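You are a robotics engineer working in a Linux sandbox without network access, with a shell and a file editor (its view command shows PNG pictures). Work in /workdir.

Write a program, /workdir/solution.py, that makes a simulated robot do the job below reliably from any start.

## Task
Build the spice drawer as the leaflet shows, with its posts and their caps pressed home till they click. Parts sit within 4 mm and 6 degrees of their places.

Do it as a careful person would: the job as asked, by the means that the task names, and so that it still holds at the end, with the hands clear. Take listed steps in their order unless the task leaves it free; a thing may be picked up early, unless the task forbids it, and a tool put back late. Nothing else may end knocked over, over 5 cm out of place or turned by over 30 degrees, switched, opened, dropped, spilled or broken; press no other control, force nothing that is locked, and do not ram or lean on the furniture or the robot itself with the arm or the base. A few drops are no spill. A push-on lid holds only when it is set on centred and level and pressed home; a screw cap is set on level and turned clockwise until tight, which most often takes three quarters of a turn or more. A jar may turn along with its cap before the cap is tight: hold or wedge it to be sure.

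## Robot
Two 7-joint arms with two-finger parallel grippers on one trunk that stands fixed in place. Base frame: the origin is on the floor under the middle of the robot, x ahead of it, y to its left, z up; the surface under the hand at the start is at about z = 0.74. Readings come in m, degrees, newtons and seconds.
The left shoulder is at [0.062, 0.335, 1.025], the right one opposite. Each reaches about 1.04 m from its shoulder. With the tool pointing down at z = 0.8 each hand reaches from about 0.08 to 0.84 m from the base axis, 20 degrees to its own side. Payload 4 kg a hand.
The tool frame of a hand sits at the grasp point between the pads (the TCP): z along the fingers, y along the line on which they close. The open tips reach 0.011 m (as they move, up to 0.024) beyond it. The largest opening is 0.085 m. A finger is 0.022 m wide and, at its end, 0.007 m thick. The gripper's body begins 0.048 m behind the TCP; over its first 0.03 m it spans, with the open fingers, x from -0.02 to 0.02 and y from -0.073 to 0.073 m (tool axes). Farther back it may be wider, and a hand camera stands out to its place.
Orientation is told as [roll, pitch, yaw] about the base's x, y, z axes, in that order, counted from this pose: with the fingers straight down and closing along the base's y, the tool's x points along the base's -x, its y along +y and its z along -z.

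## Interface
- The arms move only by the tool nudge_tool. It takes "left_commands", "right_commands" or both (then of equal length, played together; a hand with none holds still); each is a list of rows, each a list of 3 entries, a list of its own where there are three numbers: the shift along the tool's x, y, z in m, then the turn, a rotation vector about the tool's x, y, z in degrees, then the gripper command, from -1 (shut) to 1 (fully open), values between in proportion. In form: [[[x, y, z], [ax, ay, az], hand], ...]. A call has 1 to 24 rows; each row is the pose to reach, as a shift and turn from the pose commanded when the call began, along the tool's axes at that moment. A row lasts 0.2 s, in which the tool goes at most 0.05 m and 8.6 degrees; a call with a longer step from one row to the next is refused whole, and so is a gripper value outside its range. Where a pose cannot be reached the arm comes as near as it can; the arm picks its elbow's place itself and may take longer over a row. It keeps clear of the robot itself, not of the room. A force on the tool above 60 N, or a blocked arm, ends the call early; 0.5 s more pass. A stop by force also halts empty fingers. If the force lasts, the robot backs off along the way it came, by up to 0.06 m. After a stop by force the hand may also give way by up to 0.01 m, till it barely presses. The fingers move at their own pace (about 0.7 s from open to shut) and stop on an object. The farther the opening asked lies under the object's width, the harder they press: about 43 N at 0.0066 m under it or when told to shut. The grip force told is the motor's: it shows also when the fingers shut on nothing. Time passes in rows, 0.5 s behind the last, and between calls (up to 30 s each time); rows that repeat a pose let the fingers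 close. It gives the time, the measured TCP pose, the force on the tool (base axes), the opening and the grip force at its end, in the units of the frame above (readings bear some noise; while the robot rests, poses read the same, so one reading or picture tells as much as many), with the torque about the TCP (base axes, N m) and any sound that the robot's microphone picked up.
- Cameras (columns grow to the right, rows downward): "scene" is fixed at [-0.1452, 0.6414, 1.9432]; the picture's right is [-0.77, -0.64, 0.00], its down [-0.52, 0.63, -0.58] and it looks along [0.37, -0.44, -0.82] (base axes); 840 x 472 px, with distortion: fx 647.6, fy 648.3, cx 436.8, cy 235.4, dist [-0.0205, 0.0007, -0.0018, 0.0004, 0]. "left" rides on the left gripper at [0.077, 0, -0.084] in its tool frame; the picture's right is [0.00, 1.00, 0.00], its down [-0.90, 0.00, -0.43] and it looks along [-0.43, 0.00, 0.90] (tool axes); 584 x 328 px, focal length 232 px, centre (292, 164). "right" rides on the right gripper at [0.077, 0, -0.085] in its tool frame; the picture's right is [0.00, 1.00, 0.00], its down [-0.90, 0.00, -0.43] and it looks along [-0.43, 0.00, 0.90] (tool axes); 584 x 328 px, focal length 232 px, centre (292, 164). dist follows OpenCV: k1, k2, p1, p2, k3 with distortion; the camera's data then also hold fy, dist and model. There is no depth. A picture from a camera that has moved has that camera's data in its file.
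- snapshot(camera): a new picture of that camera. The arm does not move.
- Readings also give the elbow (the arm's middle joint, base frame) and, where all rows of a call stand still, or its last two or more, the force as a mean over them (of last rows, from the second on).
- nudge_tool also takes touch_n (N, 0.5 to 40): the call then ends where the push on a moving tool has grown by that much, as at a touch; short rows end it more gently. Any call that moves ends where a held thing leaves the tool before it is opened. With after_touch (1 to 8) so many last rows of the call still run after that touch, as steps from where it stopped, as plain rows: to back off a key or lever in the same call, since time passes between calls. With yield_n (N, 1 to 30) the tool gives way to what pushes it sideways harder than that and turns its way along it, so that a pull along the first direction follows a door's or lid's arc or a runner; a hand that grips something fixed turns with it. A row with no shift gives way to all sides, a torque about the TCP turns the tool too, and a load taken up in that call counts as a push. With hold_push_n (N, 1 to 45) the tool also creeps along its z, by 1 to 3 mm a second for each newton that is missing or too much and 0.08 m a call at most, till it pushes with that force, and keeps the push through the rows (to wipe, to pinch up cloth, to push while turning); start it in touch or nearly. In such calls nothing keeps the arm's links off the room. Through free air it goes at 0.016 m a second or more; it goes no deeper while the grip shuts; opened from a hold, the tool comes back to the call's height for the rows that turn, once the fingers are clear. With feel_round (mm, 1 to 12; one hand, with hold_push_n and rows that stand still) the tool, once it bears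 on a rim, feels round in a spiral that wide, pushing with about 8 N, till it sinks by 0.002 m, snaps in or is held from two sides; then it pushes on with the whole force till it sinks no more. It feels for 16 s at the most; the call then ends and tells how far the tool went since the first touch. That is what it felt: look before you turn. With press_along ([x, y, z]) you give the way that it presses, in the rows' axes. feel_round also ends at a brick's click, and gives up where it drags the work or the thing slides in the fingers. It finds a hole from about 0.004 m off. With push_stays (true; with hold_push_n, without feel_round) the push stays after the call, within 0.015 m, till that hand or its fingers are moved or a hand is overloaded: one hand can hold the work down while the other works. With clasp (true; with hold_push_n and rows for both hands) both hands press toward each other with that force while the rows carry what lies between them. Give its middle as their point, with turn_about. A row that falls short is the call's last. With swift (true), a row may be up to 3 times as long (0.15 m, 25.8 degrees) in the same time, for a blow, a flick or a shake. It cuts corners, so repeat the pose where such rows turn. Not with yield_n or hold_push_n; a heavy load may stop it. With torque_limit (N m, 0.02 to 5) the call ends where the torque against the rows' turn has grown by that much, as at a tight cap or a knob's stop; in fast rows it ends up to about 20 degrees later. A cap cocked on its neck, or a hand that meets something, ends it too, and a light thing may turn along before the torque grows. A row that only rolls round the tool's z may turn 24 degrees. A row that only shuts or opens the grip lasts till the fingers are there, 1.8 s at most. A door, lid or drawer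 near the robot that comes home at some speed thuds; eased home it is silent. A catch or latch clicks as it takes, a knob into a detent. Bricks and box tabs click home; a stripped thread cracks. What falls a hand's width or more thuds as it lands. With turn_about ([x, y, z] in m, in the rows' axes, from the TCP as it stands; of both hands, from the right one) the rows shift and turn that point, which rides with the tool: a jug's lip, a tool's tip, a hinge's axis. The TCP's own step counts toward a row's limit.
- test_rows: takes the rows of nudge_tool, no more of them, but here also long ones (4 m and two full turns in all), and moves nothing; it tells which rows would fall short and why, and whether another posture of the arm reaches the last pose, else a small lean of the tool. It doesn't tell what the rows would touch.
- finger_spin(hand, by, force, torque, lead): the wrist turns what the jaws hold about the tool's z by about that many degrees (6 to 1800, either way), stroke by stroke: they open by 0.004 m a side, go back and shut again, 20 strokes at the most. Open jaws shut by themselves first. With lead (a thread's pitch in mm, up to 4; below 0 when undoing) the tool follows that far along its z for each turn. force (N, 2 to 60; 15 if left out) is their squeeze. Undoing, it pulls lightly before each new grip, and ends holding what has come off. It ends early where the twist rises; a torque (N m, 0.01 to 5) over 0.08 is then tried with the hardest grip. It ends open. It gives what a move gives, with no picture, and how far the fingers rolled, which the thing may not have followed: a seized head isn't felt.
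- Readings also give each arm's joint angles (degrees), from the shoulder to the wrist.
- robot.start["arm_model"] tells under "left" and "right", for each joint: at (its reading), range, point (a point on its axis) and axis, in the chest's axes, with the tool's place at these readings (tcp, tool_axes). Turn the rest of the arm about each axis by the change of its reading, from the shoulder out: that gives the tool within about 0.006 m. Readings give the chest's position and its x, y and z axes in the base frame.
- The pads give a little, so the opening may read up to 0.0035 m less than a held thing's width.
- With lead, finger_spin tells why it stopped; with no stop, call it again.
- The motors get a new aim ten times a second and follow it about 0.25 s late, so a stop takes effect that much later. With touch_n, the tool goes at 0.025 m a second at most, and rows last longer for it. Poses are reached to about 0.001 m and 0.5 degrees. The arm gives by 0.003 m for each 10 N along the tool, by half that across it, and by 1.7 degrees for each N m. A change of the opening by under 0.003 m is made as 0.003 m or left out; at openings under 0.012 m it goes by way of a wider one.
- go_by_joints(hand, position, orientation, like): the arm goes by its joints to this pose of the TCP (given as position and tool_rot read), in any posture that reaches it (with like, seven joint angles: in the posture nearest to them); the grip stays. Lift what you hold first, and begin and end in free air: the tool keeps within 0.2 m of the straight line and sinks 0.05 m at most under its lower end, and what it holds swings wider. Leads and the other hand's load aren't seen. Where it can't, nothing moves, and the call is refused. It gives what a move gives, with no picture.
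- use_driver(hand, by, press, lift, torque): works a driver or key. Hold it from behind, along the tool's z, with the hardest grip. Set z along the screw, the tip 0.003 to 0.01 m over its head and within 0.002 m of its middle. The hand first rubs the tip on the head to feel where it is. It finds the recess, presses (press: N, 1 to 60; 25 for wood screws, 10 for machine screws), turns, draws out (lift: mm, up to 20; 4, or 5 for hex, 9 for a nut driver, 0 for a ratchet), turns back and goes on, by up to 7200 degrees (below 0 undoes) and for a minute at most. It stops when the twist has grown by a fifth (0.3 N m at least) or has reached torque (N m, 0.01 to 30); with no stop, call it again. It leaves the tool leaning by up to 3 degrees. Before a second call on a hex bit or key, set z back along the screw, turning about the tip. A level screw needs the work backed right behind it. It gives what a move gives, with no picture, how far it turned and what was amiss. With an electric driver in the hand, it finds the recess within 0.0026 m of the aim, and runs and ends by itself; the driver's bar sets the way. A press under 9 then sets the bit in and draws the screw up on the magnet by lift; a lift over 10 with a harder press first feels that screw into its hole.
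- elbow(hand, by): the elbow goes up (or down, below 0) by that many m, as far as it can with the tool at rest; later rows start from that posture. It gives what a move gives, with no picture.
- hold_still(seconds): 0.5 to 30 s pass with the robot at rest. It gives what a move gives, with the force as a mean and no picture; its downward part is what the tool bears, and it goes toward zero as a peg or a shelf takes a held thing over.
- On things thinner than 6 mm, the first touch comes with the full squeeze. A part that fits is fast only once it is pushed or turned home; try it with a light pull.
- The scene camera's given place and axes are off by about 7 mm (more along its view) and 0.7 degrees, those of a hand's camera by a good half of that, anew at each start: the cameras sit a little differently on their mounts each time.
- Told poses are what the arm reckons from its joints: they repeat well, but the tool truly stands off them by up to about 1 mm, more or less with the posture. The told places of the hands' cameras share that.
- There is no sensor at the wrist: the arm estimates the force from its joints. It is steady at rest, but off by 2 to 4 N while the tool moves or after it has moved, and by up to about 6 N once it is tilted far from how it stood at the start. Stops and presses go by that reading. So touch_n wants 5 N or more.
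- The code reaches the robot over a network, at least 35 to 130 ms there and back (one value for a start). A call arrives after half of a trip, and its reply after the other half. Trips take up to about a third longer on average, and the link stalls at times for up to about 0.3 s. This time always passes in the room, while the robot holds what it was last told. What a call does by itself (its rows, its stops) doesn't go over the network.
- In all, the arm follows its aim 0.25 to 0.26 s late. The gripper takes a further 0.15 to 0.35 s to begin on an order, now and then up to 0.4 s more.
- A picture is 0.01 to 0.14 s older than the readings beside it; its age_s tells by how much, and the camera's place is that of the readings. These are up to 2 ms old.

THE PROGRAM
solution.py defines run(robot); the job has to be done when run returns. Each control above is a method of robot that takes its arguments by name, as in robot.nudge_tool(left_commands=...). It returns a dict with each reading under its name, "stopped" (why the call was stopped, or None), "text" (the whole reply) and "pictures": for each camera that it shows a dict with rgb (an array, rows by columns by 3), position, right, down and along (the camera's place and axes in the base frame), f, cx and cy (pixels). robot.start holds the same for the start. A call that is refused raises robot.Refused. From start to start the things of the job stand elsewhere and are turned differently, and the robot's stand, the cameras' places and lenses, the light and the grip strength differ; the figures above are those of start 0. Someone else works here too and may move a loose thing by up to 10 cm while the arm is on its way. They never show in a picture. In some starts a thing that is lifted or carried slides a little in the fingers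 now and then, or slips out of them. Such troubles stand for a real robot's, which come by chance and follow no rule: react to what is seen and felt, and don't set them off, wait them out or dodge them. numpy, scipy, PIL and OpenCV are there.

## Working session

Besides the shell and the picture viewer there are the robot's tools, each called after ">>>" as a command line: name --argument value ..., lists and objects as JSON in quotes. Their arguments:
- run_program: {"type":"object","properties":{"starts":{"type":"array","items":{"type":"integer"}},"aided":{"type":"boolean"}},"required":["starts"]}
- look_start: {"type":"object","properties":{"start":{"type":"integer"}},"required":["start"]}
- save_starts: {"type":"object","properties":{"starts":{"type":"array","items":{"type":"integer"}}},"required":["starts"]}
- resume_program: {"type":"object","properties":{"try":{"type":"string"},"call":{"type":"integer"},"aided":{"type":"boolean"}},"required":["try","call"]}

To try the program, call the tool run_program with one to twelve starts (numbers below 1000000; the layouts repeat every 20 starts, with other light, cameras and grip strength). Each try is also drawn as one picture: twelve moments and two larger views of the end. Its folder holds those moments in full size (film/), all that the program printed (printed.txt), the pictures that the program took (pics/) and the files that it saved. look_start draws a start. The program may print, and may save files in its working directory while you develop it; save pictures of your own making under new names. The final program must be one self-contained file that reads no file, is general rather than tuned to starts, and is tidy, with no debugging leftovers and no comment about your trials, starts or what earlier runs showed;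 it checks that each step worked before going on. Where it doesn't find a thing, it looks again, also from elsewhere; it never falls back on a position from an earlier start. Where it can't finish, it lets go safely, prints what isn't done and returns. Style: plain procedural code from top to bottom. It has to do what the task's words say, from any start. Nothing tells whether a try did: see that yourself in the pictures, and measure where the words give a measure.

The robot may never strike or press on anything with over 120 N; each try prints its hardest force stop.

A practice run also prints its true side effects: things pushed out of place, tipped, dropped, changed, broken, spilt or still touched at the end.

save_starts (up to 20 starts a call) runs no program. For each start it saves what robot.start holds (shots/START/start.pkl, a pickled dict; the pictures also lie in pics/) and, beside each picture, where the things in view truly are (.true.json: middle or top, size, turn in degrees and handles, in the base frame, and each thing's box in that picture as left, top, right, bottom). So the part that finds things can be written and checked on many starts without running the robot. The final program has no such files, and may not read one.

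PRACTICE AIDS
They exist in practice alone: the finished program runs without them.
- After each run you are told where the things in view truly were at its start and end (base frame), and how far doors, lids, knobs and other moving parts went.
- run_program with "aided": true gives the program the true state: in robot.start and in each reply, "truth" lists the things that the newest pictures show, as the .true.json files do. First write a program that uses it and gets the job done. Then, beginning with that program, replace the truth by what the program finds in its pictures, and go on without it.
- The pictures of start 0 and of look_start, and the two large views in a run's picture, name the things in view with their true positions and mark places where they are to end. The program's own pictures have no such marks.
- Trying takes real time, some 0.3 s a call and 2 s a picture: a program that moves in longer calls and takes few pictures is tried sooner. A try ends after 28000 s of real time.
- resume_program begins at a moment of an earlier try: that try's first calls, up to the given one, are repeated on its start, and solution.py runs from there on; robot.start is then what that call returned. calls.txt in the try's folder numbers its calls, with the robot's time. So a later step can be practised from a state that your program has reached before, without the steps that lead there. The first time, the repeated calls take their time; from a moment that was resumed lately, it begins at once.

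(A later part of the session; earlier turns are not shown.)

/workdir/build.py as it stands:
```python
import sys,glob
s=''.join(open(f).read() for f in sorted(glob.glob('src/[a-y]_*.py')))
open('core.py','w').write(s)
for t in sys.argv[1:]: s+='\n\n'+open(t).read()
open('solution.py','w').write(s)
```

```bash
cd /workdir; cat src/f_handling.py
```

```text
# ---------------------------------------------------------------- handling

GUIDES = {  # how far above its seat a part meets each thing that guides it, in mm
    "post": [12], "front": [92], "back": [92], "side": [92], "short divider": [66, 59],
    "long divider": [66, 58, 29], "long rail": [26], "short rail": [26], "cap": [92 - CAP_SEAT]}
NUDGES = [  # along and across the part in mm, and about the vertical in mm at its ends
    (0, 0, 0), (0, 0, 0), (0, 1, 0), (0, -1, 0), (1, 0, 0), (-1, 0, 0), (0, 0, 1), (0, 0, -1),
    (1.5, 1.5, 0), (-1.5, -1.5, 0), (1.5, -1.5, 0), (-1.5, 1.5, 0), (0, 2.2, 0), (0, -2.2, 0)]


def use_hand(hand):
    go_to_rest(OTHER[hand])
    world.busy = hand


def rise(hand, height):
    """Straight up, until the TCP is at this height."""
    if height > world.aim[hand][2, 3]:
        move(hand, raised(world.aim[hand], height - world.aim[hand][2, 3]), 0.02)


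def beside(hand, tool):
    """A pose from which the camera sees the side of what is under the tool."""
    choices = [shifted(tool, side * 0.08 * tool[:3, 1] + [0, 0, 0.02]) for side in (-1, 1)]
    return min(choices, key=lambda choice: min(strain_at(hand, choice), 20) + 5 * choice[0, 3])


def is_there(part, views):
    """Whether the views show a loose part about where it is thought to be; corrects its pose."""
    result = refit(part, views, np.array([8, 5, 0, 4]) * MM)
    newest = refit(new_part(part.kind, result.place), views[-1:], np.zeros(4), part)
    least = 0.4 - 0.03 * world.troubles
    if part.kind in ("front", "back"):
        reverse = new_part(part.kind, result.place @ pose(turn=(0, 0, 180)))
        least = max(least, refit(reverse, views, np.array([3, 2, 0, 0]) * MM, part).share - 0.1)
    debug("  confirm", part.kind, result.share, result.count, (result.place[:3, 3] - part.place[:3, 3]) * 1e3)
    if result.share < least or newest.count > 20 and newest.share < least - 0.1:
        debug("NOTE gone", result.share, newest.share)
        return False
    part.place = result.place
    return True


def confirm(part, views):
    if not is_there(part, views):
        lose(part)
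        raise Trouble(f"the {part.kind} is not where it was", middle_of(part))


def fit_drawer(views, near, spread, guess=np.eye(4)):
    """The motion that makes the drawer, after a first guess at it, match the views."""
    result = fit([(part.shape, guess @ part.place) for part in built()], guess @ near, views, blockers_but(*built()),
                 [5 * MM, 5 * MM, 0, 0, 0, 1.5], spread, 1)
    debug("  drawer", views[0].hand, result.share, result.count, (result.motion @ guess @ near - near)[:3, 3] * 1e3, turn_of(result.motion @ guess))
    if result.share < 0.32:
        raise Trouble("the drawer is not where it was", world.parts[0].place[:3, 3])
    return result.motion @ guess


def move_drawer(motion):
    for part in built():
        part.place = motion @ part.place


def refit_drawer(views, near, guess=np.eye(4)):
    """Correct the drawer's pose to what the views show."""
    move_drawer(fit_drawer(views, near, [3 * MM, 3 * MM, 1e-5, 1e-3, 1e-3, 1], guess))


def side_view(hand, near):
    """A view of the watching hand, with its camera's pose corrected to agree with the drawer."""
    view = take_view(hand)
    view.told = inverse(fit_drawer([view], near, [3 * MM, 3 * MM, MM, 0.1, 0.1, 1])) @ view.told
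    return view


def pick(plan):
    """Look at the part while the hand comes down on it, grip it and lift it."""
    part, hand, grasp = plan.part, plan.hand, plan.grasp
    use_hand(hand)
    set_fingers(hand, plan.opening)
    above = aloft(plan.source, grasp)
    views = [look_from(hand, beside(hand, above))]
    confirm(part, views)
    travel(hand, above)
    views.append(take_view(hand))
    confirm(part, views)
    source = closing(part, grasp, plan.lean)[0]
    out = way_out(source)
    over = transform(part.place, part.shape.corners)[:, 2].max() + 35 * MM - source[2, 3]
    world.missed.append(source[:3, 3])
    if not move(hand, shifted(source, over * out), 0.005, touch=9):
        raise Trouble(f"something is in the way of the {part.kind}")
    confirm(part, views + [take_view(hand)])
    source, shut, _ = closing(part, grasp, plan.lean)
    move(hand, shifted(source, over * out))
    if not move(hand, shifted(source, 8 * MM * out), 0.004, touch=9):
        raise Trouble(f"something is in the way of the {part.kind}")
    if not move(hand, source, 0.003, touch=7):
        move(hand, shifted(world.aim[hand], (2.5 * MM + (measured(hand) - world.aim[hand])[:3, 3] @ out) * out))
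    set_fingers(hand, SHUT)
    if gap_between(source, shut)[0] > MM:
        move(hand, shut, 0.002)
    miss = inverse(shut) @ measured(hand)
    debug("  gripped", opening_of(hand) * 1e3, miss[:3, 3] * 1e3, turn_of(miss), force_on(hand))
    if not grips(plan):
        lose(part)
        raise Trouble(f"the fingers have missed the {part.kind}")
    world.missed.pop()
    world.finds = []
    plan.grasp = changed(grasp, tool=grasp.tool @ pose(miss[:3, 3] * [1, 0, 1], turn_of(miss) * [0, 1, 0]))
    world.held = plan
    rise(hand, aloft(shut, grasp)[2, 3])


def fit_hold(plan, views, along, up, pitch):
    """Correct the part's pose in the fingers, searching so far in the plane of the pads."""
    part, tool = plan.part, measured(plan.hand)
    pads = tool @ pose((0, 0, 8 * MM), (0, -tilt_of(tool), 0))
    result = fit([(part.shape, part.place)], pads, views, blockers_but(part), [along, 0, up, 0, pitch, 0],
                 [2 * MM if along else 0.2 * MM, 0.5 * MM, 2 * MM, 0.3, 0.5, 0.2], 5)
    step = inverse(pads) @ result.motion @ pads
    debug("  hold", result.share, result.count, step[:3, 3] * 1e3, turn_of(step))
    part.place = result.motion @ part.place
    plan.grasp = changed(plan.grasp, tool=inverse(part.place) @ tool)
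    return result.share


def look_at_hold(plan, near, guided=False):
    """See with both cameras where the drawer is and how the part sits in the fingers."""
    own = take_view(plan.hand)
    refit_drawer([own], near)
    side = side_view(OTHER[plan.hand], near)
    fit_hold(plan, [side], 0 if guided else 10 * MM, 10 * MM, 7)
    if fit_hold(plan, [own, side], 0 if guided else 3 * MM, 3 * MM, 1.5) < 0.35:
        raise Trouble(f"the {plan.part.kind} has shifted in the fingers")
    note("hold", plan.part)


def hand_over(giver):
    """Pass the part to the other hand in the air."""
    part, taker = giver.part, giver.taker
    go_to_rest(taker.hand)
    travel(giver.hand, giver.meeting @ giver.grasp.tool)
    set_fingers(taker.hand, passing_opening(taker))
    try:
        travel(taker.hand, backed_off(part.place @ taker.grasp.tool))
        fit_hold(giver, [take_view(hand) for hand in HANDS], 10 * MM, 10 * MM, 7)
        move(taker.hand, backed_off(part.place @ taker.grasp.tool))
        if not move(taker.hand, part.place @ taker.grasp.tool, 0.005, touch=9):
            raise Trouble(f"the other hand cannot get at the {part.kind}")
        set_fingers(taker.hand, SHUT)
        debug("  taken", opening_of(taker.hand) * 1e3, force_on(taker.hand), force_on(giver.hand))
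        if not grips(taker):
            raise Trouble(f"the other hand has missed the {part.kind}")
        world.held, world.busy = taker, taker.hand
    finally:
        empty = giver if holds(taker.hand) else taker
        set_fingers(empty.hand, passing_opening(empty))
        move(empty.hand, backed_off(world.aim[empty.hand]), 0.015)
        go_to_rest(empty.hand)


def start_watching(hand, part):
    for tool in watching_poses(hand, part):
        return travel(hand, tool)
    raise Trouble("the free hand finds no place to look from")


def sink(hand, height, touch):
    """Straight down until the TCP is at this height or meets something. Tells how far off it ends."""
    start = world.aim[hand]
    for _ in range(2):
        move(hand, raised(start, world.aim[hand][2, 3] - start[2, 3] + height - measured(hand)[2, 3]), 0.003, touch)
        debug("  sunk", (measured(hand)[2, 3] - height) * 1e3, force_on(hand), world.reading[hand + "_moment"])
        if measured(hand)[2, 3] - height < 2.5 * MM:
            break
    return measured(hand)[2, 3] - height


def misfit(part, target):
    """How far the part's corners are from where they should be."""
    corners = part.shape.corners
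    return np.linalg.norm(transform(part.place, corners) - transform(target, corners), axis=1).max()


def lower(plan, place, nudge):
    """Bring the part down its guides, looking behind each one. Tells whether it reached its seat."""
    part, hand, bottom = plan.part, plan.hand, world.parts[0]
    guides = np.array(GUIDES[part.kind]) * MM
    for _ in range(4):
        hover = raised(bottom.place @ place, guides[0] + 9 * MM)
        if not move(hand, hover @ plan.grasp.tool, 0.005, touch=9):
            raise Trouble(f"something is in the way of the {part.kind}")
        look_at_hold(plan, bottom.place @ place)
        if misfit(part, raised(bottom.place @ place, guides[0] + 9 * MM)) < 3 * MM:
            break
    along, across, turn = np.array(nudge) * MM
    target = bottom.place @ place @ pose((along, across, 0), (0, 0, np.degrees(turn / max(part.shape.high[0], 0.05))))
    move(hand, raised(target, guides[0] + 3 * MM) @ plan.grasp.tool)
    debug("  line")
    for level in [*np.maximum(guides - 6.5 * MM, 3 * MM), 0]:
        touch = 8 if level > guides[0] - 10 * MM else 12
        left = sink(hand, (target @ plan.grasp.tool)[2, 3] + level - MM * (level == 0), touch)
        if part.kind in CLICKING:
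            return left < 2.5 * MM
        look_at_hold(plan, target, guided=True)
        debug("  level", level * 1e3, left * 1e3, misfit(part, raised(target, level)) * 1e3)
        if misfit(part, raised(target, level)) > 3.5 * MM:
            return False
    return True


def press(hand):
    """Push straight down, harder and harder, until it clicks."""
    spot = measured(hand)[:3, 3]
    for _ in range(24):
        if world.clicked or force_on(hand)[2] > 50:
            break
        drift = (measured(hand)[:3, 3] - spot) * [1, 1, 0]
        move(hand, shifted(world.aim[hand], -0.7 * drift - [0, 0, 2.5 * MM]))
        debug("  press", (measured(hand)[:3, 3] - spot) * 1e3, force_on(hand), world.clicked)
    move(hand, measured(hand))
    return world.clicked


def let_go(plan, opening):
    world.held = None
    set_fingers(plan.hand, opening)
    rise(plan.hand, aloft(world.aim[plan.hand], plan.grasp)[2, 3])


def count_as_built(part, place):
    """Take a part for being in this place of the drawer, but for the play that it has there."""
    seat = world.parts[0].place @ place
    play = np.array([0, 0, 0] if part.kind in CLICKING else [3.2, 0.6, 0]) * MM
    part.place = seat @ pose(np.clip((inverse(seat) @ part.place)[:3, 3], -play, play))
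    part.built, part.checked, part.slot = True, False, place


def sits_well(part, views, along):
    """Whether the views show a part in its place; it is sought so far along its length.

    One that has been seen there before is only doubted if it is plainly gone.
    """
    result = refit(part, views, np.array([along, MM, 4 * MM * (not part.checked), MM]))
    miss = inverse(world.parts[0].place @ part.slot) @ result.place
    debug("  placed", part.kind, result.share, result.count, miss[:3, 3] * 1e3, turn_of(miss))
    if result.share < 0.3 or np.abs(miss[1:3, 3]).max() > 3.5 * MM:
        return part.checked and (result.share > 0.15 or result.count < 300)
    part.place = result.place
    count_as_built(part, part.slot)
    part.checked = True
    return True


def insert(plan, place):
    """Carry the part to its place in the drawer, and set it in."""
    part, hand, watcher = plan.part, plan.hand, OTHER[plan.hand]
    bottom, place = world.parts[0], place @ plan.turn
    clear = (GUIDES[part.kind][0] + 9) * MM
    travel(hand, aloft(bottom.place @ place @ plan.grasp.tool, plan.grasp))
    start_watching(watcher, changed(part, place=raised(bottom.place @ place, clear)))
    look_at_hold(plan, bottom.place @ place)
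    world.clicked = False
    for nudge in NUDGES:
        if lower(plan, place, nudge) and (part.kind not in CLICKING or press(hand)):
            break
        rise(hand, (bottom.place @ place @ plan.grasp.tool)[2, 3] + clear)
        travel(hand, aloft(world.aim[hand], plan.grasp))
    else:
        raise Trouble(f"the {part.kind} does not go in")
    count_as_built(part, place)
    let_go(plan, plan.release)
    own = take_view(hand)
    refit_drawer([own], part.place)
    if not sits_well(part, [own, side_view(watcher, part.place)], 0):
        raise Trouble(f"the {part.kind} does not sit in its place", middle_of(part))
    note("placed", part)
    go_to_rest(watcher)


def drag(part):
    """Draw a part that cannot be gripped into the open. It has to be found again afterwards."""
    if plan := plan_drag(part):
        hand = plan.hand
        debug("NOTE drag", part.kind, hand, plan.cost, middle_of(part), plan.shift, plan.lever, heading_of(plan.source), tilt_of(plan.source))
        use_hand(hand)
        set_fingers(hand, SHUT)
        above = raised(plan.source, max(world.ceiling + 0.04 - plan.source[2, 3], 0.04))
        travel(hand, above)
        world.missed.append(middle_of(part) + plan.shift)
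        if move(hand, raised(plan.source, 0.02), 0.005, touch=9):
            move(hand, raised(plan.source, -0.012), 0.002, touch=6)
            debug("  pressed", (measured(hand) - plan.source)[:3, 3] * 1e3, force_on(hand))
            follow(hand, [world.aim[hand]] * 15, hold_push_n=8)
            follow(hand, line_to(world.aim[hand], shifted(world.aim[hand], plan.shift), 0.004), hold_push_n=8)
            debug("  dragged", (measured(hand) - plan.source)[:3, 3] * 1e3, force_on(hand))
            part.place = shifted(part.place, plan.shift)
        rise(hand, above[2, 3])
    lose(part)
    raise Trouble(f"the {part.kind} cannot be gripped where it lies", middle_of(part))


def park(part):
    """Set a part down on a free spot of the table."""
    plan = plan_parking(part)
    if not plan and world.held:
        raise Trouble(f"the {part.kind} cannot be put aside")
    if not plan:
        drag(part)
    debug("park", part.kind, plan.hand, plan.cost, part.place[:2, 3], plan.place[:2, 3], yaw_of(plan.place))
    if not world.held:
        pick(plan)
    hand, seat = plan.hand, plan.place @ plan.turn @ plan.grasp.tool
    use_hand(hand)
    travel(hand, aloft(seat, plan.grasp))
    arrived = move(hand, raised(seat, 8 * MM), 0.005, touch=9)
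    if arrived:
        move(hand, raised(seat, -2 * MM), 0.002, touch=5)
    move(hand, raised(world.aim[hand], measured(hand)[2, 3] - world.aim[hand][2, 3]))
    let_go(plan, plan.release)
    part.checked = True
    if not arrived:
        raise Trouble(f"the {part.kind} has come down on something")
    part.place = plan.place @ plan.turn
    part.vague = is_astray(part)


def pull_drawer():
    """Draw the drawer to its site by one of its posts."""
    bottom, plans = world.parts[0], []
    motion = world.site @ inverse(bottom.place)
    for post in built(*CLICKING):
        options = [changed(option, cost=option.cost + 5 * post.place[0, 3]
                           + strain_at(option.hand, motion @ option.source)) for option in pick_options(post)]
        plans += with_room([option for option in options if option.cost < 12], room_at_source, obstacles(all_but(post)))
    if plan := cheapest(plans):
        hand, post = plan.hand, plan.part
        use_hand(hand)
        set_fingers(hand, plan.opening)
        refit_drawer([look_from(hand, aloft(plan.source, plan.grasp))], post.place)
        source = post.place @ plan.grasp.tool
        if not move(hand, source, 0.005, touch=9):
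            raise Trouble("something is in the way of the post")
        set_fingers(hand, SHUT)
        start = measured(hand)
        for step in line_to(world.aim[hand], world.site @ inverse(bottom.place) @ source, 0.008):
            move(hand, step, 0.002)
            debug("  pull", (measured(hand) - start)[:3, 3] * 1e3, turn_of(measured(hand) @ inverse(start)), force_on(hand), world.reading[hand + "_moment"])
            if np.linalg.norm(force_on(hand)) > 30:
                break
        move(hand, measured(hand))
        moved = measured(hand) @ inverse(start) @ post.place
        move_drawer(flat_pose(*moved[:2, 3], post.place[2, 3], yaw_of(moved)) @ inverse(post.place))
        let_go(plan, plan.opening)
    world.site = bottom.place
```

```bash
cd /workdir; cat src/e_planning.py
```

```text
# ---------------------------------------------------------------- planning

SAFE_Z = 0.87  # above the finished drawer
CLICKING = ("post", "cap")
PANELS = ("front", "back", "side", "short divider", "long divider")
CAP_SEAT = 81.5
HANDOVER_COST = 5


def slot(x, y, z=0, yaw=0):
    return flat_pose(x * MM, y * MM, z * MM, yaw)


STEPS = [  # the leaflet's steps, with the places in the bottom's frame; the front is at -y
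    ("post", [slot(a * HOLE_X, b * HOLE_Y) for a, b in CORNERS]),
    ("front", [slot(0, -HOLE_Y)]),
    ("back", [slot(0, HOLE_Y, yaw=180)]),
    ("side", [slot(a * HOLE_X, 0, yaw=90) for a in (-1, 1)]),
    ("short divider", [slot(a * PITCH, 0, yaw=90) for a in (-1, 0, 1)]),
    ("long divider", [slot(0, 0)]),
    ("long rail", [slot(0, b * HOLE_Y, 66) for b in (-1, 1)]),
    ("short rail", [slot(a * HOLE_X, 0, 66, 90) for a in (-1, 1)]),
    ("cap", [slot(a * HOLE_X, b * HOLE_Y, CAP_SEAT) for a, b in CORNERS]),
]


def turns_alike(kind):
    """The turns about the vertical that leave a part as it is."""
    count = {"post": 4, "cap": 4, "front": 1, "back": 1}.get(kind, 2)
    return [pose(turn=(0, 0, 360 * index / count)) for index in range(count)]


def cloud_below(points):
    """The points and all below them: what a hand can meet that comes from above."""
    drops = np.arange(0, points[:, 2].max() - TABLE_Z, 8 * MM)
    cloud = (points - drops[:, None, None] * [0, 0, 1]).reshape(-1, 3)
    return cloud[cloud[:, 2] > TABLE_Z]


def obstacles(parts):
    clouds = [cloud_below(transform(part.place, part.shape.outline)) for part in parts]
    return np.vstack([np.zeros((0, 3)), *clouds, *world.fixed])


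def rack_under(part):
    """Points on the rack that holds a post or panel."""
    half = part.shape.high[0] / MM
    rack = [box(21, 21, (0, 22))] if part.kind == "post" else [
        *(box(half - 20, y, (0, 4)) for y in (5, 15)), *(box((a * (half - 46), a * (half - 30)), 20, (0, 24)) for a in (-1, 1))]
    foot = flat_pose(*part.place[:2, 3], TABLE_Z, yaw_of(part.place))
    return cloud_below(transform(foot, box_edges(rack, shares_for_touching)[0]))


def clearance(tool, opening, cloud):
    points = transform(inverse(tool), cloud)
    points = points[(np.abs(points[:, :2]) < [0.125, 0.095]).all(1) & (points[:, 2] < 0.04)]
    return box_distance(points, hand_boxes(opening)).min() if len(points) else 0.015


def floor_gap(tool, opening):
    """How far the hand is from the table and from the drawer's bottom."""
    corners, bottom = transform(tool, box_corners(hand_boxes(opening))), world.parts[0]
    return min(corners[:, 2].min() - TABLE_Z,
               box_distance(transform(inverse(bottom.place), corners), bottom.shape.hull).min())


def corners_with(grasp):
    """The corners of the hand and of the part in its grasp, in the tool's frame."""
    return np.vstack([transform(inverse(grasp.tool), grasp.shape.corners), box_corners(hand_boxes(grasp.width))])


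def aloft(tool, grasp):
    """The tool raised until it and the part in its grasp are above everything else."""
    return raised(tool, world.ceiling - transform(tool, corners_with(grasp))[:, 2].min())


def fingers_fit(tool, width, shape):
    """Whether nothing but the pads meets the part itself."""
    distances = box_distance(transform(inverse(tool), shape.outline), hand_boxes(width + MM))
    return distances[:, :2].min() > 0 and distances[:, 2:].min() > 0.4 * MM


def depths_for(kind, height):
    """How far below a part's top the finger tips may go, in mm, best first."""
    if height > 40:
        return {"post": [36, 20, 8], "front": [21]}.get(kind, [32, 24, 17])
    return [min(height - 2, 24)] if height > 8 else [height + 5, height - 1]


@cache
def grasps_on(kind, face, skew=0):
    """Ways to take a part that has this face up, or a panel that slopes by skew, across its edges.

    Each tells the tool in the part's frame, the width between the pads, and a cost.
    """
    shape, rest = SHAPES[kind], pose(turn=(skew, 0, 0)) @ FACES[face]
    corners = transform(rest, box_corners(shape.hull[:1]))
    middle, size = corners.mean(0), np.ptp(corners, axis=0).round(5)
    slope = shape.hull[0, 1, 2] * abs(np.sin(np.radians(skew)))
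    depths, grasps = depths_for(kind, (size[2] - slope) / MM), []
    for heading, offset, depth, tilt in product(
            range(0, 360, 90), (0, 32.5, -32.5, 55, -55, 97, -97), depths, range(-45, 56, 10)):
        length, width = size[1::-1] if heading % 180 else size[:2]
        if width > 0.07 or abs(offset) * MM > 0.4 * length:
            continue
        corner = FINGER_HALF_WIDTH * abs(np.sin(np.radians(tilt)))
        down = slope + depth * MM - corner
        tips = (offset * MM + np.tan(np.radians(tilt)) * down / 2, 0, size[2] / 2 - down)
        tool = flat_pose(*middle, heading) @ tool_pose(tips, 0, tilt) @ pose((0, 0, -finger_reach(width)))
        tool = inverse(rest) @ tool
        cost = ((offset - 5) / 60) ** 2 + (depths[0] - depth) / 20 + 2 * (corner / (depth * MM)) ** 2 + abs(skew) / 12
        if cost < 8 and fingers_fit(tool, width, shape):
            grasps.append(SimpleNamespace(tool=tool, width=width, cost=cost, shape=shape, face=face, depth=depth * MM))
    return grasps


def grasps_for(part):
    """The grasps on the faces of a part that point upward, each with a lean of the tool and its cost."""
    for face, rest in enumerate(FACES):
        up = rest[:3, :3] @ part.place[2, :3]
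        if up[2] < 0.25:
            continue
        slope, grasps, leans = np.degrees(np.arctan2(up[1], up[2])), grasps_on(part.kind, face), [(0, 0)]
        if "rail" in part.kind:
            leans += [(-12, 4), (12, 4)]
        elif part.kind in PANELS and face in (1, 2):
            grasps = grasps + [grasp for skew in (-20, -10, 10, 20) if abs(skew - slope) < 12
                               for grasp in grasps_on(part.kind, face, skew)]
        elif part.kind in PANELS and face in (0, 5):
            leans += [(-lean * np.sign(slope), lean / 15) for lean in (20, 35, 50, 62) if lean < abs(slope) + 5]
        yield from ((grasp, lean, cost) for grasp in grasps for lean, cost in leans)


def closing(part, grasp, lean):
    """The tool as the fingers close and once they are shut, and the width at which they meet the part.

    With a lean the fingers right the part as they close: a rail rolls between them, and a
    sloping panel is raised about its lower edge.
    """
    tool = part.place @ grasp.tool
    if part.kind not in PANELS or not lean:
        tips = pose((0, 0, finger_reach(grasp.width)))
        tool = raised(tool @ tips @ pose(turn=(lean, 0, 0)) @ inverse(tips),
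                      (grasp.width / 2 + 15 * MM) * abs(np.sin(np.radians(lean))))
        return tool, tool, grasp.width
    rest = FACES[grasp.face]
    edges = np.sort(transform(rest, part.shape.hull[0])[:, 2])
    shut, start = (moved_by(part.place @ inverse(rest) @ pose((0, 0, height)), np.array([0, 0, 0, lean, 0, 0])) @ tool
                   for height in edges)
    down_slope = -(part.place @ inverse(rest))[:3, 2] @ start[:3, 1] * grasp.depth / np.cos(np.radians(lean))
    return start @ pose((0, down_slope / 2, 0)), shut, abs(down_slope) + grasp.width / np.cos(np.radians(lean))


def pose_cost(hand, tool, grasp, best_tilt):
    """How awkward it is for the arm to bring the tool down to this pose."""
    tilt = tilt_of(tool)
    if abs(tilt) > 65 or abs(tool[2, 1]) > 0.82:
        return np.inf
    strain = strain_at(hand, tool)
    if np.isfinite(strain):
        strain = max(strain, strain_at(hand, aloft(tool, grasp)))
    return strain + ((tilt - best_tilt) / 35) ** 2 + max(-tilt, 0) / 10 + 3 * tool[2, 1] ** 2


def way_out(tool):
    """The steepest way up that keeps the pads in their planes."""
    return unit(np.array([0, 0, 1]) - tool[2, 1] * tool[:3, 1])


def room_for(tool, width, cloud):
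    """The opening round this width with which the hand fits in here, and a cost for a tight fit."""
    way = [tool] + [shifted(tool, step * way_out(tool)) for step in (0.02, 0.04) if abs(tool[2, 1]) > 0.25]
    for margin, least, cost in (8 * MM, 3 * MM, 0), (4 * MM, 3 * MM, 1), (2.5 * MM, 0, 4):
        opening = min(width + 2 * margin, WIDE_OPEN)
        if floor_gap(tool, opening) > 0 and (gap := min(clearance(each, opening, cloud) for each in way)) > least:
            return opening, cost + max(1 - gap / (10 * MM), 0)
    return None, np.inf


def room_at_source(plan, cloud):
    if plan.lean and clearance(plan.shut, plan.grasp.width, cloud) < 0:
        return None, np.inf
    return room_for(plan.source, plan.span, cloud)


def room_at_goal(plan, cloud):
    return room_for(plan.goal, plan.grasp.width, cloud)


def changed(plan, **changes):
    return SimpleNamespace(**{**vars(plan), **changes})


def pick_options(part):
    """The grasps that the arms can reach, each with its hand; for a part in hand, just that hold."""
    if world.held and world.held.part is part:
        plan = world.held
        return [changed(plan, source=world.aim[plan.hand], span=plan.grasp.width, lean=0, cost=0, taker=None)]
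    options = []
    for hand, (grasp, lean, cost) in product(HANDS, grasps_for(part)):
        source, shut, span = closing(part, grasp, lean)
        cost += grasp.cost + pose_cost(hand, source, grasp, 10)
        cost += sum(np.exp(-(np.linalg.norm(source[:3, 3] - spot) / 0.02) ** 2) for spot in world.missed)
        if cost < 12 and span < 0.072:
            options.append(SimpleNamespace(part=part, hand=hand, grasp=grasp, lean=lean, source=source,
                                           shut=shut, span=span, cost=cost, taker=None))
    return options


def placings(options, target):
    """The ways in which the holds can set their part on the target, cheapest first."""
    plans = []
    for option in options:
        for turn in turns_alike(option.part.kind):
            tool = target @ turn @ option.grasp.tool
            cost = option.cost + pose_cost(option.hand, tool, option.grasp, 10 if option.part.kind in CLICKING else 15)
            if cost < 14:
                plans.append(changed(option, cost=cost, turn=turn, goal=tool))
    return sorted(plans, key=lambda plan: plan.cost)


def plan_move(options, target, cloud):
    """The cheapest way for one hand to take a part to the target, or None."""
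    best = None
    for plan in placings(options, target):
        if best and plan.cost > best.cost:
            break
        plan.opening, at_source = room_at_source(plan, cloud)
        if plan.opening:
            plan.release, at_target = room_at_goal(plan, cloud)
            plan.cost += at_source + at_target + gap_between(plan.source, plan.goal)[1] / 360
            if plan.release and (not best or plan.cost < best.cost):
                best = plan
    return best


def with_room(plans, room_at, cloud):
    """The cheapest of the plans whose hand fits in at one of their poses, with that opening."""
    result = []
    for plan in sorted(plans, key=lambda plan: plan.cost):
        opening, cost = room_at(plan, cloud)
        if opening:
            result.append(changed(plan, opening=opening, release=opening, cost=plan.cost + cost))
        if len(result) == 150:
            break
    return result


@cache
def hand_points(opening):
    return box_edges(hand_boxes(opening), lambda length: np.linspace(0, 1, int(length / 0.012) + 2))[0]


def passing_opening(plan):
    return plan.grasp.width + 16 * MM


def hands_apart(first, second):
    """Whether one hand can come and go while the other holds the same part."""
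    other = inverse(first.grasp.tool) @ second.grasp.tool
    return all(box_distance(transform(pose((0, 0, back)) @ other, hand_points(passing_opening(second))),
                            hand_boxes(passing_opening(first))).min() > 0.012 for back in (0, 0.025, 0.05))


def plan_meeting(giver, taker):
    """A pose of the part in the air at which both arms reach it with ease, each from its side; or None."""
    angles = list(product(range(0, 360, 20), range(-80, 81, 20), range(0, 360, 20)))
    turns = Rotation.from_euler("xyz", angles, degrees=True)
    suits = np.minimum(*(turns.apply(plan.grasp.tool[:3, 2]) @ [0.35, -0.65 * SIDE[plan.hand], -0.65]
                         for plan in (giver, taker)))
    middle, choices = (giver.grasp.tool[:3, 3] + taker.grasp.tool[:3, 3]) / 2, []
    for turn, x in product(turns[np.argsort(-suits)[:80]].as_rotvec(degrees=True), (0.45, 0.55)):
        meeting = pose((x, 0, 1), turn) @ pose(-middle)
        tools = [meeting @ plan.grasp.tool for plan in (giver, taker)]
        lift = 0.03 + max(aloft(tool, plan.grasp)[2, 3] - tool[2, 3] for tool, plan in zip(tools, (giver, taker)))
        strain = sum(strain_at(plan.hand, raised(each, lift)) for tool, plan in zip(tools, (giver, taker))
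                     for each in (tool, backed_off(tool)))
        choices.append((strain, raised(meeting, lift)))
    for strain, meeting in sorted(choices, key=lambda choice: choice[0])[:20]:
        if strain < 5 and way_to_rest_is_clear(giver, taker, meeting) and way_to_rest_is_clear(taker, giver, meeting):
            return meeting
    return None


def way_to_rest_is_clear(leaver, holder, meeting):
    cloud = np.vstack([transform(meeting, holder.grasp.shape.outline), *world.fixed,
                       transform(meeting @ holder.grasp.tool, hand_points(holder.grasp.width))])
    start = backed_off(meeting @ leaver.grasp.tool)
    steps = [start, *route(leaver.hand, start, resting_pose(leaver.hand))]
    return all(clearance(tool, passing_opening(leaver), cloud) > 0.014
               for first, second in zip(steps, steps[1:]) for tool in line_to(first, second, 0.04))


def plan_handover(options, target, cloud):
    """The cheapest way for one hand to take a part and for the other to set it on the target, or None."""
    part = options[0].part
    holds_on = [SimpleNamespace(part=part, hand=hand, grasp=grasp, cost=grasp.cost, taker=None)
                for hand, grasp in product(HANDS, grasps_on(part.kind, 0))]
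    pairs = []
    for hand in HANDS:
        givers = with_room([option for option in options if option.hand == hand], room_at_source, cloud)
        takers = placings([hold for hold in holds_on if hold.hand != hand], target) if givers else []
        pairs += product(givers, with_room(takers, room_at_goal, cloud))
    tried = 0
    for giver, taker in sorted(pairs, key=lambda pair: pair[0].cost + pair[1].cost)[:4000]:
        if hands_apart(giver, taker) and hands_apart(taker, giver):
            if (meeting := plan_meeting(giver, taker)) is not None:
                return changed(giver, taker=taker, meeting=meeting, cost=giver.cost + taker.cost + HANDOVER_COST)
            if (tried := tried + 1) > 25:
                break
    return None


def cheapest(plans):
    return min(filter(None, plans), key=lambda plan: plan.cost, default=None)


def plan_delivery(part, target):
    """The best way to get a part to the target, with one hand or from hand to hand; or None."""
    options, cloud = pick_options(part), obstacles(all_but(part))
    direct = plan_move(options, target, cloud)
    if not options or direct and direct.cost < HANDOVER_COST + 2:
        return direct
    return cheapest([direct, plan_handover(options, target, cloud)])


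def direct_cost(part, targets, cloud):
    options = pick_options(part)
    plan = cheapest(plan_move(options, target, cloud) for target in targets)
    return plan.cost if plan else np.inf


def is_in_the_way(part):
    """Whether a part lies on the drawer's site, or so near that it will be hard to take in its turn."""
    own = transform(inverse(world.site) @ part.place, part.shape.outline) * [1, 1, 0]
    distance = box_distance(own, SHAPES["bottom"].hull).min()
    if not 8 * MM < distance < 0.1:
        return distance < 0.1
    order = [kind for kind, _ in STEPS]
    step = order.index(part.kind)
    others = [new_part(kind, world.site @ place) for kind, places in STEPS[:step] for place in places]
    others += [other for other in loose() if order.index(other.kind) >= step and other is not part]
    targets = [world.site @ place for place in STEPS[step][1]]
    return direct_cost(part, targets, obstacles([new_part("bottom", world.site), *others])) > 3.5


def room_under(shape, place):
    """How far the part would be from all that is not bare table."""
    cells = np.int32((transform(place, shape.outline[::5])[:, :2] - world.region[0]) / CELL)
    cells = np.clip(cells, 0, np.array(world.room.shape[::-1]) - 1)
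    return world.room[cells[:, 1], cells[:, 0]].min()


def plan_parking(part):
    """A way to take the part to a spot on the table from which it is easily built in; or None."""
    options, cloud = pick_options(part), obstacles(all_but(part))
    if not options:
        return None
    drawer = [new_part(kind, world.site @ place) for kind, places in STEPS[:1] + STEPS[6:8] for place in places]
    later = np.vstack([cloud, obstacles(drawer)])
    targets = [world.site @ place for place in dict(STEPS)[part.kind]]
    rest = FACES[cheapest(options).grasp.face]
    rest = raised(rest, TABLE_Z - transform(rest, part.shape.corners)[:, 2].min())
    spots = np.argwhere(world.room[::20, ::20] > 0.02)[:, ::-1] * 20 * CELL + world.region[0]
    effort = np.linalg.norm(spots - part.place[:2, 3], axis=1) + np.linalg.norm(np.abs(spots) - [0.48, 0.3], axis=1)
    best, tried = None, 0
    for spot, yaw in product(spots[effort.argsort()], range(0, 360, 45)):
        place = flat_pose(*spot, 0, yaw) @ rest
        near = transform(inverse(place), later[np.linalg.norm(later[:, :2] - spot, axis=1) < 0.2])
        if room_under(part.shape, place) < 12 * MM or box_distance(near, part.shape.hull).min(initial=1) < 30 * MM:
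            continue
        if plan := plan_move(options, place, cloud):
            plan.place = place
            plan.cost += min(direct_cost(new_part(part.kind, place), targets, later), 2 * HANDOVER_COST)
            best = cheapest([best, plan])
        tried += 1
        if tried > 300 or best and best.cost < cheapest(options).cost + 1 + tried / 10:
            break
    return best


def can_be_gripped(part, cloud):
    return any(room_at_source(option, cloud)[0] for option in pick_options(part) if option.cost < 5)


def ways_to_drag(part, cloud):
    """Straight shifts on which a part meets nothing new; first those that end where it can be gripped."""
    upright = max((part.place @ inverse(rest) for rest in FACES), key=lambda place: place[2, 2])
    frame = flat_pose(*middle_of(part), yaw_of(upright))
    corners = transform(inverse(frame) @ part.place, part.shape.corners)
    outline = np.array([[corners.min(0) + 2 * MM, corners.max(0) + [-2 * MM, -2 * MM, 1]]])
    points = transform(inverse(frame), cloud)
    points = points[(points[:, 2] > outline[0, 0, 2]) & (box_distance(points, outline)[:, 0] < 0.25)]
    room = np.minimum(points[:, 2] - outline[0, 0, 2], 0.06) / 2
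    apart, ways = box_distance(points, outline)[:, 0] > 0, []
    for angle in np.radians(np.arange(0, 360, 15)):
        for length in np.arange(0.004, 0.2, 0.004):
            shift = length * np.array([np.cos(angle), np.sin(angle), 0])
            gaps, end = box_distance(points - shift, outline)[:, 0], transform(frame, shift)
            if (gaps[apart] < 0).any() or not min(0.34, frame[0, 3]) <= end[0] <= max(0.72, frame[0, 3]):
                break
            cost = length / 15 - (gaps - room).min(initial=0.02) + max(np.linalg.norm(end[:2]) - 0.7, 0) / 15
            cost += 0.02 * sum(np.linalg.norm(end - spot) < 0.03 for spot in world.missed)
            if length > 0.02:
                ways.append((cost, end - frame[:3, 3]))
    shifts = []
    for _, shift in sorted(ways, key=lambda way: way[0]):
        if len(shifts) < 40 and all(np.linalg.norm(shift - other) > 0.014 for other in shifts):
            shifts.append(shift)
    return sorted(shifts, key=lambda shift: not can_be_gripped(
        new_part(part.kind, shifted(part.place, shift)), cloud)), upright


def plan_drag(part):
    """How the shut finger tips can draw a part into the open, pressing on its top; or None."""
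    cloud = obstacles(all_but(part))
    shifts, upright = ways_to_drag(part, cloud)
    body = transform(inverse(upright) @ part.place, part.shape.hull[0])
    middle, half = body.mean(0), np.abs(body[1] - body[0]) / 2
    shares = [(x, y, 1) for x, y in product((0, -0.5, 0.5), repeat=2) if min(half[:2] + (np.array([x, y]) == 0)) > 0.02]
    spots, presses = transform(upright, middle + half * shares), []
    for hand, spot, heading, tilt in product(HANDS, spots, range(0, 360, 30), (0, 15, 30)):
        tool = tool_pose(spot, heading, tilt) @ pose((0, 0, -finger_reach(SHUT)))
        tool = raised(tool, FINGER_HALF_WIDTH * np.sin(np.radians(tilt)))
        cost = max(strain_at(hand, tool), strain_at(hand, raised(tool, 0.14))) + tilt / 15
        if cost < 6 and clearance(tool, SHUT, cloud) > 3 * MM:
            presses.append(SimpleNamespace(hand=hand, source=tool, lever=spot - middle_of(part), cost=cost))
    for shift in shifts:
        way = unit(shift)
        plans = [changed(each, shift=shift, cost=each.cost + 50 * abs(np.cross(each.lever, way)[2]) - 20 * each.lever @ way)
                 for each in presses]
        for plan in sorted(plans, key=lambda plan: plan.cost)[:40]:
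            goal = shifted(plan.source, shift)
            if strain_at(plan.hand, goal) < 4 and all(
                    clearance(tool, SHUT, cloud) > 3 * MM for tool in line_to(plan.source, goal, 0.012)):
                return plan
    return None


def choose_site():
    """Where the drawer has to be for all walls to be in reach: as near as can be to where it is."""
    bottom = world.parts[0]
    walls = [(pick_options(part), places) for kind, places in STEPS[1:4] for part in loose(kind)[:1]]
    cloud = obstacles([part for part in loose() if part.shape.high[2] > 0.03])
    sites = []
    for pull, turn in sorted(product((0, 15, 30, 44), (0, -5, 5, -10, 10)),
                             key=lambda move: move[0] + 5 * abs(move[1])):
        site = shifted(bottom.place, (-pull * MM, 0, 0)) @ pose(turn=(0, 0, turn))
        if sites and box_distance(transform(inverse(site), cloud), bottom.shape.hull).min() < 8 * MM:
            continue
        plans = [plan_move(options, site @ place, cloud[:0]) for options, places in walls for place in places]
        costs = [plan.cost if plan else 20 for plan in plans]
        sites.append((sum(costs), site))
        if max(costs, default=0) < 2.5:
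            return site
    return min(sites, key=lambda entry: entry[0])[1]


def arm_points(hand, tool):
    """Points along the arm that holds its tool so."""
    shoulder, lengths = world.arms[hand]
    wrist = tool[:3, 3] - lengths[2] * tool[:3, 2]
    elbow = (shoulder + wrist) / 2 + [0, 0.1 * SIDE[hand], 0.25]
    return np.vstack([np.linspace(elbow, wrist, 6), np.linspace(wrist, tool[:3, 3], 6),
                      transform(tool, CAMERA_IN_TOOL)])


def blur_from(hand, tool, part, worker):
    """How vaguely the camera of this tool would show how the part sits in the worker's fingers."""
    last = world.last_view[hand]
    view = SimpleNamespace(**vars(last))
    view.told = tool @ inverse(last.tool) @ last.told
    view.hands = [(tool, hand_boxes(WIDE_OPEN)[:11]), (worker, hand_boxes(opening_of(OTHER[hand])))]
    points, directions = visible_edges(view, [(part.shape, part.place)], blockers_but(world.held.part))
    if len(points) < 20:
        return np.inf
    _, normals, jacobian = edge_geometry(view, points, directions, worker)
    rows = np.einsum("ni,nij->nj", normals, jacobian)[:, [0, 2, 4]] * [1, 1, 1 / np.radians(part.shape.high.max())]
    return np.sqrt(len(part.shape.points) * np.trace(np.linalg.inv(rows.T @ rows + np.eye(3)))) / (5 * MM)


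def arm_gap(hand, tool):
    """How far the arm would be from the other one."""
    others = arm_points(OTHER[hand], world.aim[OTHER[hand]])
    return np.linalg.norm(arm_points(hand, tool)[:, None] - others, axis=2).min()


def watching_poses(hand, part):
    """Where the free hand can watch the other one at work, best first."""
    middle, worker, choices = middle_of(part), world.aim[OTHER[hand]], []
    for bearing, (out, up), lean, heading in product(
            range(0, 360, 30), ((0.21, 0.15), (0.28, 0.17), (0.26, 0.26)), (25, 50), range(0, 360, 45)):
        stand = flat_pose(*middle, bearing) @ pose((out, 0, up), (0, lean, 0))
        tool = stand @ tool_pose((0, 0, 0), heading, 10) @ pose(-CAMERA_IN_TOOL)
        if tool[2, 3] < world.ceiling + 0.02 or tool[0, 3] < 0.2 or (gap := arm_gap(hand, tool)) < 0.16:
            continue
        if (strain := strain_at(hand, tool)) < 1.5:
            crossing = max((middle[1] - stand[1, 3]) * SIDE[hand], 0)
            choices.append((blur_from(hand, tool, part, worker) + strain / 2 + 5 * crossing + 10 * max(0.2 - gap, 0)
                            + gap_between(world.aim[hand], tool)[1] / 300, tool))
    cloud = obstacles(world.parts)
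    for cost, tool in sorted(choices, key=lambda choice: choice[0])[:30]:
        way = line_to(world.aim[hand], tool, 0.05)
        if np.isfinite(cost) and clearance(tool, opening_of(hand), cloud) > 0.014 and all(
                arm_gap(hand, step) > 0.14 for step in way[len(way) // 3:]):
            debug("  watch", cost, tool[:3, 3])
            yield tool
```

```bash
cd /workdir; cat ev.sh; cat mkres.py; sh ev.sh runs/028_start115 | tail -30; ls runs/028_start115; sed -n 370,400p runs/028_start115/replies.txt
```

```text
for d in "$@"; do echo "== $d $(cat $d/printed.txt)"; grep -E "TROUBLE|NOTE|park|HANDOVER|taken|Error|dragged|!!" $d/debug.txt | grep -v "left the tool\|thud" | sed -E 's/ +/ /g; s/ heading.*HANDOVER/ HANDOVER/; s/NOTE //' | cut -c1-${W:-130}; done
# usage: mkres.py checkpoint.pkl [extra.py]
import sys,base64,subprocess,re
subprocess.run(['python3','build.py','dbg.py'])
n=int(re.findall(r'\d+',sys.argv[1])[-1])
s=open('solution.py').read()+'\nRESUME=(%d,%r)\n'%(n,base64.b64encode(open(sys.argv[1],'rb').read()))
if len(sys.argv)>2: s+=open(sys.argv[2]).read()
open('solution.py','w').write(s)
== runs/028_start115 FAILED RuntimeError('the drawer is not where it was') 5
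 275.0 INJECT post [ 0.58 -0.01 0.96]
 279.9 TROUBLE Trouble( the post has slipped out [ 0.58 -0.01 0.92]
 316.2 found post [ 0.57 -0.06 0.77] [ 0. 1. -0.] -0.957
 316.2 BUILD post right 5.276 [ 0.58 -0.02] to [0.67 0.19] HANDOVER
 386.8 taken 24.1 [-2.1 1.1 -0.9] [ 3.1 -1.3 0.4]
 475.8 TROUBLE Trouble( the post has slipped out [ 0.51 -0.29 0.86]
 504.7 found post [ 0.51 -0.29 0.8 ] [-0.01 -0. 1. ] 90.267
 705.1 TROUBLE Trouble( the front has slipped out [0.48 0.13 0.78]
 743.2 TROUBLE Trouble( the drawer is not where it was [0.58 0.05 0.76]
 780.4 TROUBLE Trouble( the drawer is not where it was [0.58 0.05 0.76]
 819.1 TROUBLE Trouble( the drawer is not where it was [0.58 0.05 0.76]
 858.0 TROUBLE Trouble( the drawer is not where it was [0.58 0.05 0.76]
 896.8 TROUBLE Trouble( the drawer is not where it was [0.58 0.05 0.76]
 935.7 TROUBLE Trouble( the drawer is not where it was [0.58 0.05 0.76]
 974.6 TROUBLE Trouble( the drawer is not where it was [0.58 0.05 0.76]
 if reason: raise RuntimeError(reason)
RuntimeError: the drawer is not where it was
calls.txt
ck_0088.pkl
ck_0128.pkl
ck_0170.pkl
ck_0236.pkl
ck_0272.pkl
ck_0312.pkl
ck_0357.pkl
debug.txt
film
film.png
log.pkl
log_00.pkl
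log_01.pkl
pics
printed.txt
replies.txt
solution.py
500 909.1 go_by left [0.3297, 0.5006, 1.0803] [-1.2, -1.4, 0.6] [0.44, -0.27, -0.1] 0.0853 0.1 [-99  27 -98  97  27  87 108] 
501 909.9 nudge left [0.33, 0.5002, 1.0803] [-1.3, -1.2, 0.7] [0.41, -0.3, -0.12] 0.0853 0.0 [-99  27 -98  97  27  87 108] 
502 912.5 go_by left [0.4201, 0.3587, 1.0373] [-1.5, -0.7, -0.6] [0.34, -0.29, 0.19] 0.0853 0.1 [-58  25 -70  94  16  79  99] 
503 915.0 go_by left [0.5106, 0.2179, 0.9937] [-0.8, 0.5, -0.6] [0.0, -0.01, 0.04] 0.0853 0.1 [-17  32 -35  81   2  75 101] 
504 917.0 go_by left [0.6009, 0.0767, 0.95] [-1.6, 0.1, -1.8] [0.02, -0.06, -0.12] 0.0853 0.1 [  3  51 -25  53  -5  82 100] 
506 920.4 go_by left [0.585, 0.0078, 0.9482] [-0.8, -0.5, -1.6] [0.18, 0.0, -0.13] 0.0853 0.0 [ 18  47 -24  57  14  76  51] 
508 922.3 go_by left [0.6331, 0.0408, 0.9462] [-2.1, 0.4, -1.2] [0.12, -0.25, -0.05] 0.0853 0.1 [ 12  52 -22  46   5  81  30] 
510 924.1 go_by left [0.6318, 0.1139, 0.9382] [-2.9, 0.3, -2.0] [-0.05, -0.42, 0.07] 0.0853 0.0 [ -7  48 -26  65 -13  66  49] 
512 926.8 go_by left [0.5697, 0.1476, 0.9287] [-2.1, 0.4, -3.8] [-0.45, -0.39, -0.04] 0.0853 0.1 [-25  37 -34 102 -37  35  86] 
514 929.8 go_by left [0.524, 0.1172, 0.932] [-3.2, 0.5, -1.9] [-0.06, -0.71, -0.07] 0.0853 0.0 [-11  27 -23 112 -49  29 128] 
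516 933.1 go_by left [0.5254, 0.0823, 0.9411] [-2.2, 0.4, -2.2] [0.08, -0.43, -0.17] 0.0853 0.1 [-10  31 -37  98  -4  38  79] 
517 935.7 go_by left [0.5219, 0.0451, 0.9432] [-1.9, 0.2, -1.5] [0.06, -0.15, -0.15] 0.0853 0.0 [  2  29 -38 100  24  35  43] 
519 943.9 go_by left [0.4585, 0.1968, 0.989] [-0.4, -0.5, -0.3] [0.41, -0.26, -0.25] 0.0853 0.0 [-40  25 -71 106  23  52  60] 
520 946.3 go_by left [0.394, 0.3485, 1.0339] [-0.3, 0.5, -0.8] [0.17, -0.11, -0.07] 0.0853 0.0 [-77  22 -90 105  18  69  87] 
521 948.1 go_by left [0.3297, 0.5002, 1.0799] [-2.1, 0.0, 0.2] [0.25, -0.36, -0.21] 0.0853 0.1 [-100   27  -99   97   27   87  108] 
522 948.9 nudge left [0.33, 0.4999, 1.08] [-2.2, 0.0, 0.0] [0.26, -0.37, -0.2] 0.0853 0.0 [-99  27 -98  97  27  87 108] 
523 951.5 go_by left [0.4204, 0.359, 1.0366] [-0.8, -0.9, -1.8] [0.29, -0.01, 0.04] 0.0853 0.0 [-59  25 -70  94  15  78 100] 
524 954.0 go_by left [0.5107, 0.2181, 0.9934] [-1.6, 0.9, -0.8] [0.08, -0.2, 0.0] 0.0853 0.1 [-17  32 -35  81   2  75 102] 
525 956.0 go_by left [0.6011, 0.0766, 0.9502] [-3.5, 0.4, -1.4] [0.04, -0.6, 0.24] 0.0853 0.1 [  3  51 -25  53  -5  82 100] 
527 959.4 go_by left [0.5857, 0.0077, 0.9485] [-0.7, 1.0, -0.6] [-0.1, -0.02, 0.01] 0.0853 0.1 [ 18  46 -24  57  13  75  51] 
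529 961.2 go_by left [0.6337, 0.0405, 0.9473] [-1.8, -0.5, -0.6] [0.41, -0.17, -0.07] 0.0853 0.1 [ 13  52 -22  45   5  82  30] 
531 963.1 go_by left [0.6324, 0.1133, 0.9379] [-2.7, 0.7, -1.8] [-0.22, -0.25, -0.08] 0.0853 0.1 [ -6  48 -26  65 -13  67  49] 
533 965.8 go_by left [0.5695, 0.1474, 0.9282] [-3.3, -0.2, -2.5] [-0.17, -0.46, 0.02] 0.0853 0.0 [-25  37 -34 102 -37  35  86] 
535 968.7 go_by left [0.5239, 0.117, 0.9329] [-2.4, 0.3, -2.4] [-0.08, -0.5, -0.01] 0.0853 0.1 [-11  26 -22 112 -49  30 127] 
537 972.1 go_by left [0.525, 0.081, 0.9414] [-2.2, 0.2, -2.4] [-0.1, -0.19, 0.05] 0.0853 0.1 [-10  31 -37  98  -3  39  78] 
538 974.6 go_by left [0.5222, 0.0452, 0.9435] [-2.3, 0.5, -0.2] [0.11, -0.12, -0.13] 0.0853 0.0 [  1  29 -39 100  25  36  41] 
540 982.2 go_by left [0.4583, 0.1966, 0.9885] [-1.2, -0.7, -0.7] [0.25, -0.15, 0.04] 0.0853 0.0 [-40  25 -72 106  23  52  59] 
541 984.5 go_by left [0.3944, 0.348, 1.0347] [-1.1, -1.6, -0.5] [0.43, -0.12, -0.03] 0.0853 0.0 [-77  22 -89 105  18  69  87] 
542 986.4 go_by left [0.3301, 0.5004, 1.0804] [0.3, -1.1, 0.1] [0.42, -0.2, -0.03] 0.0853 0.0 [-99  27 -98  97  26  87 108] 
```

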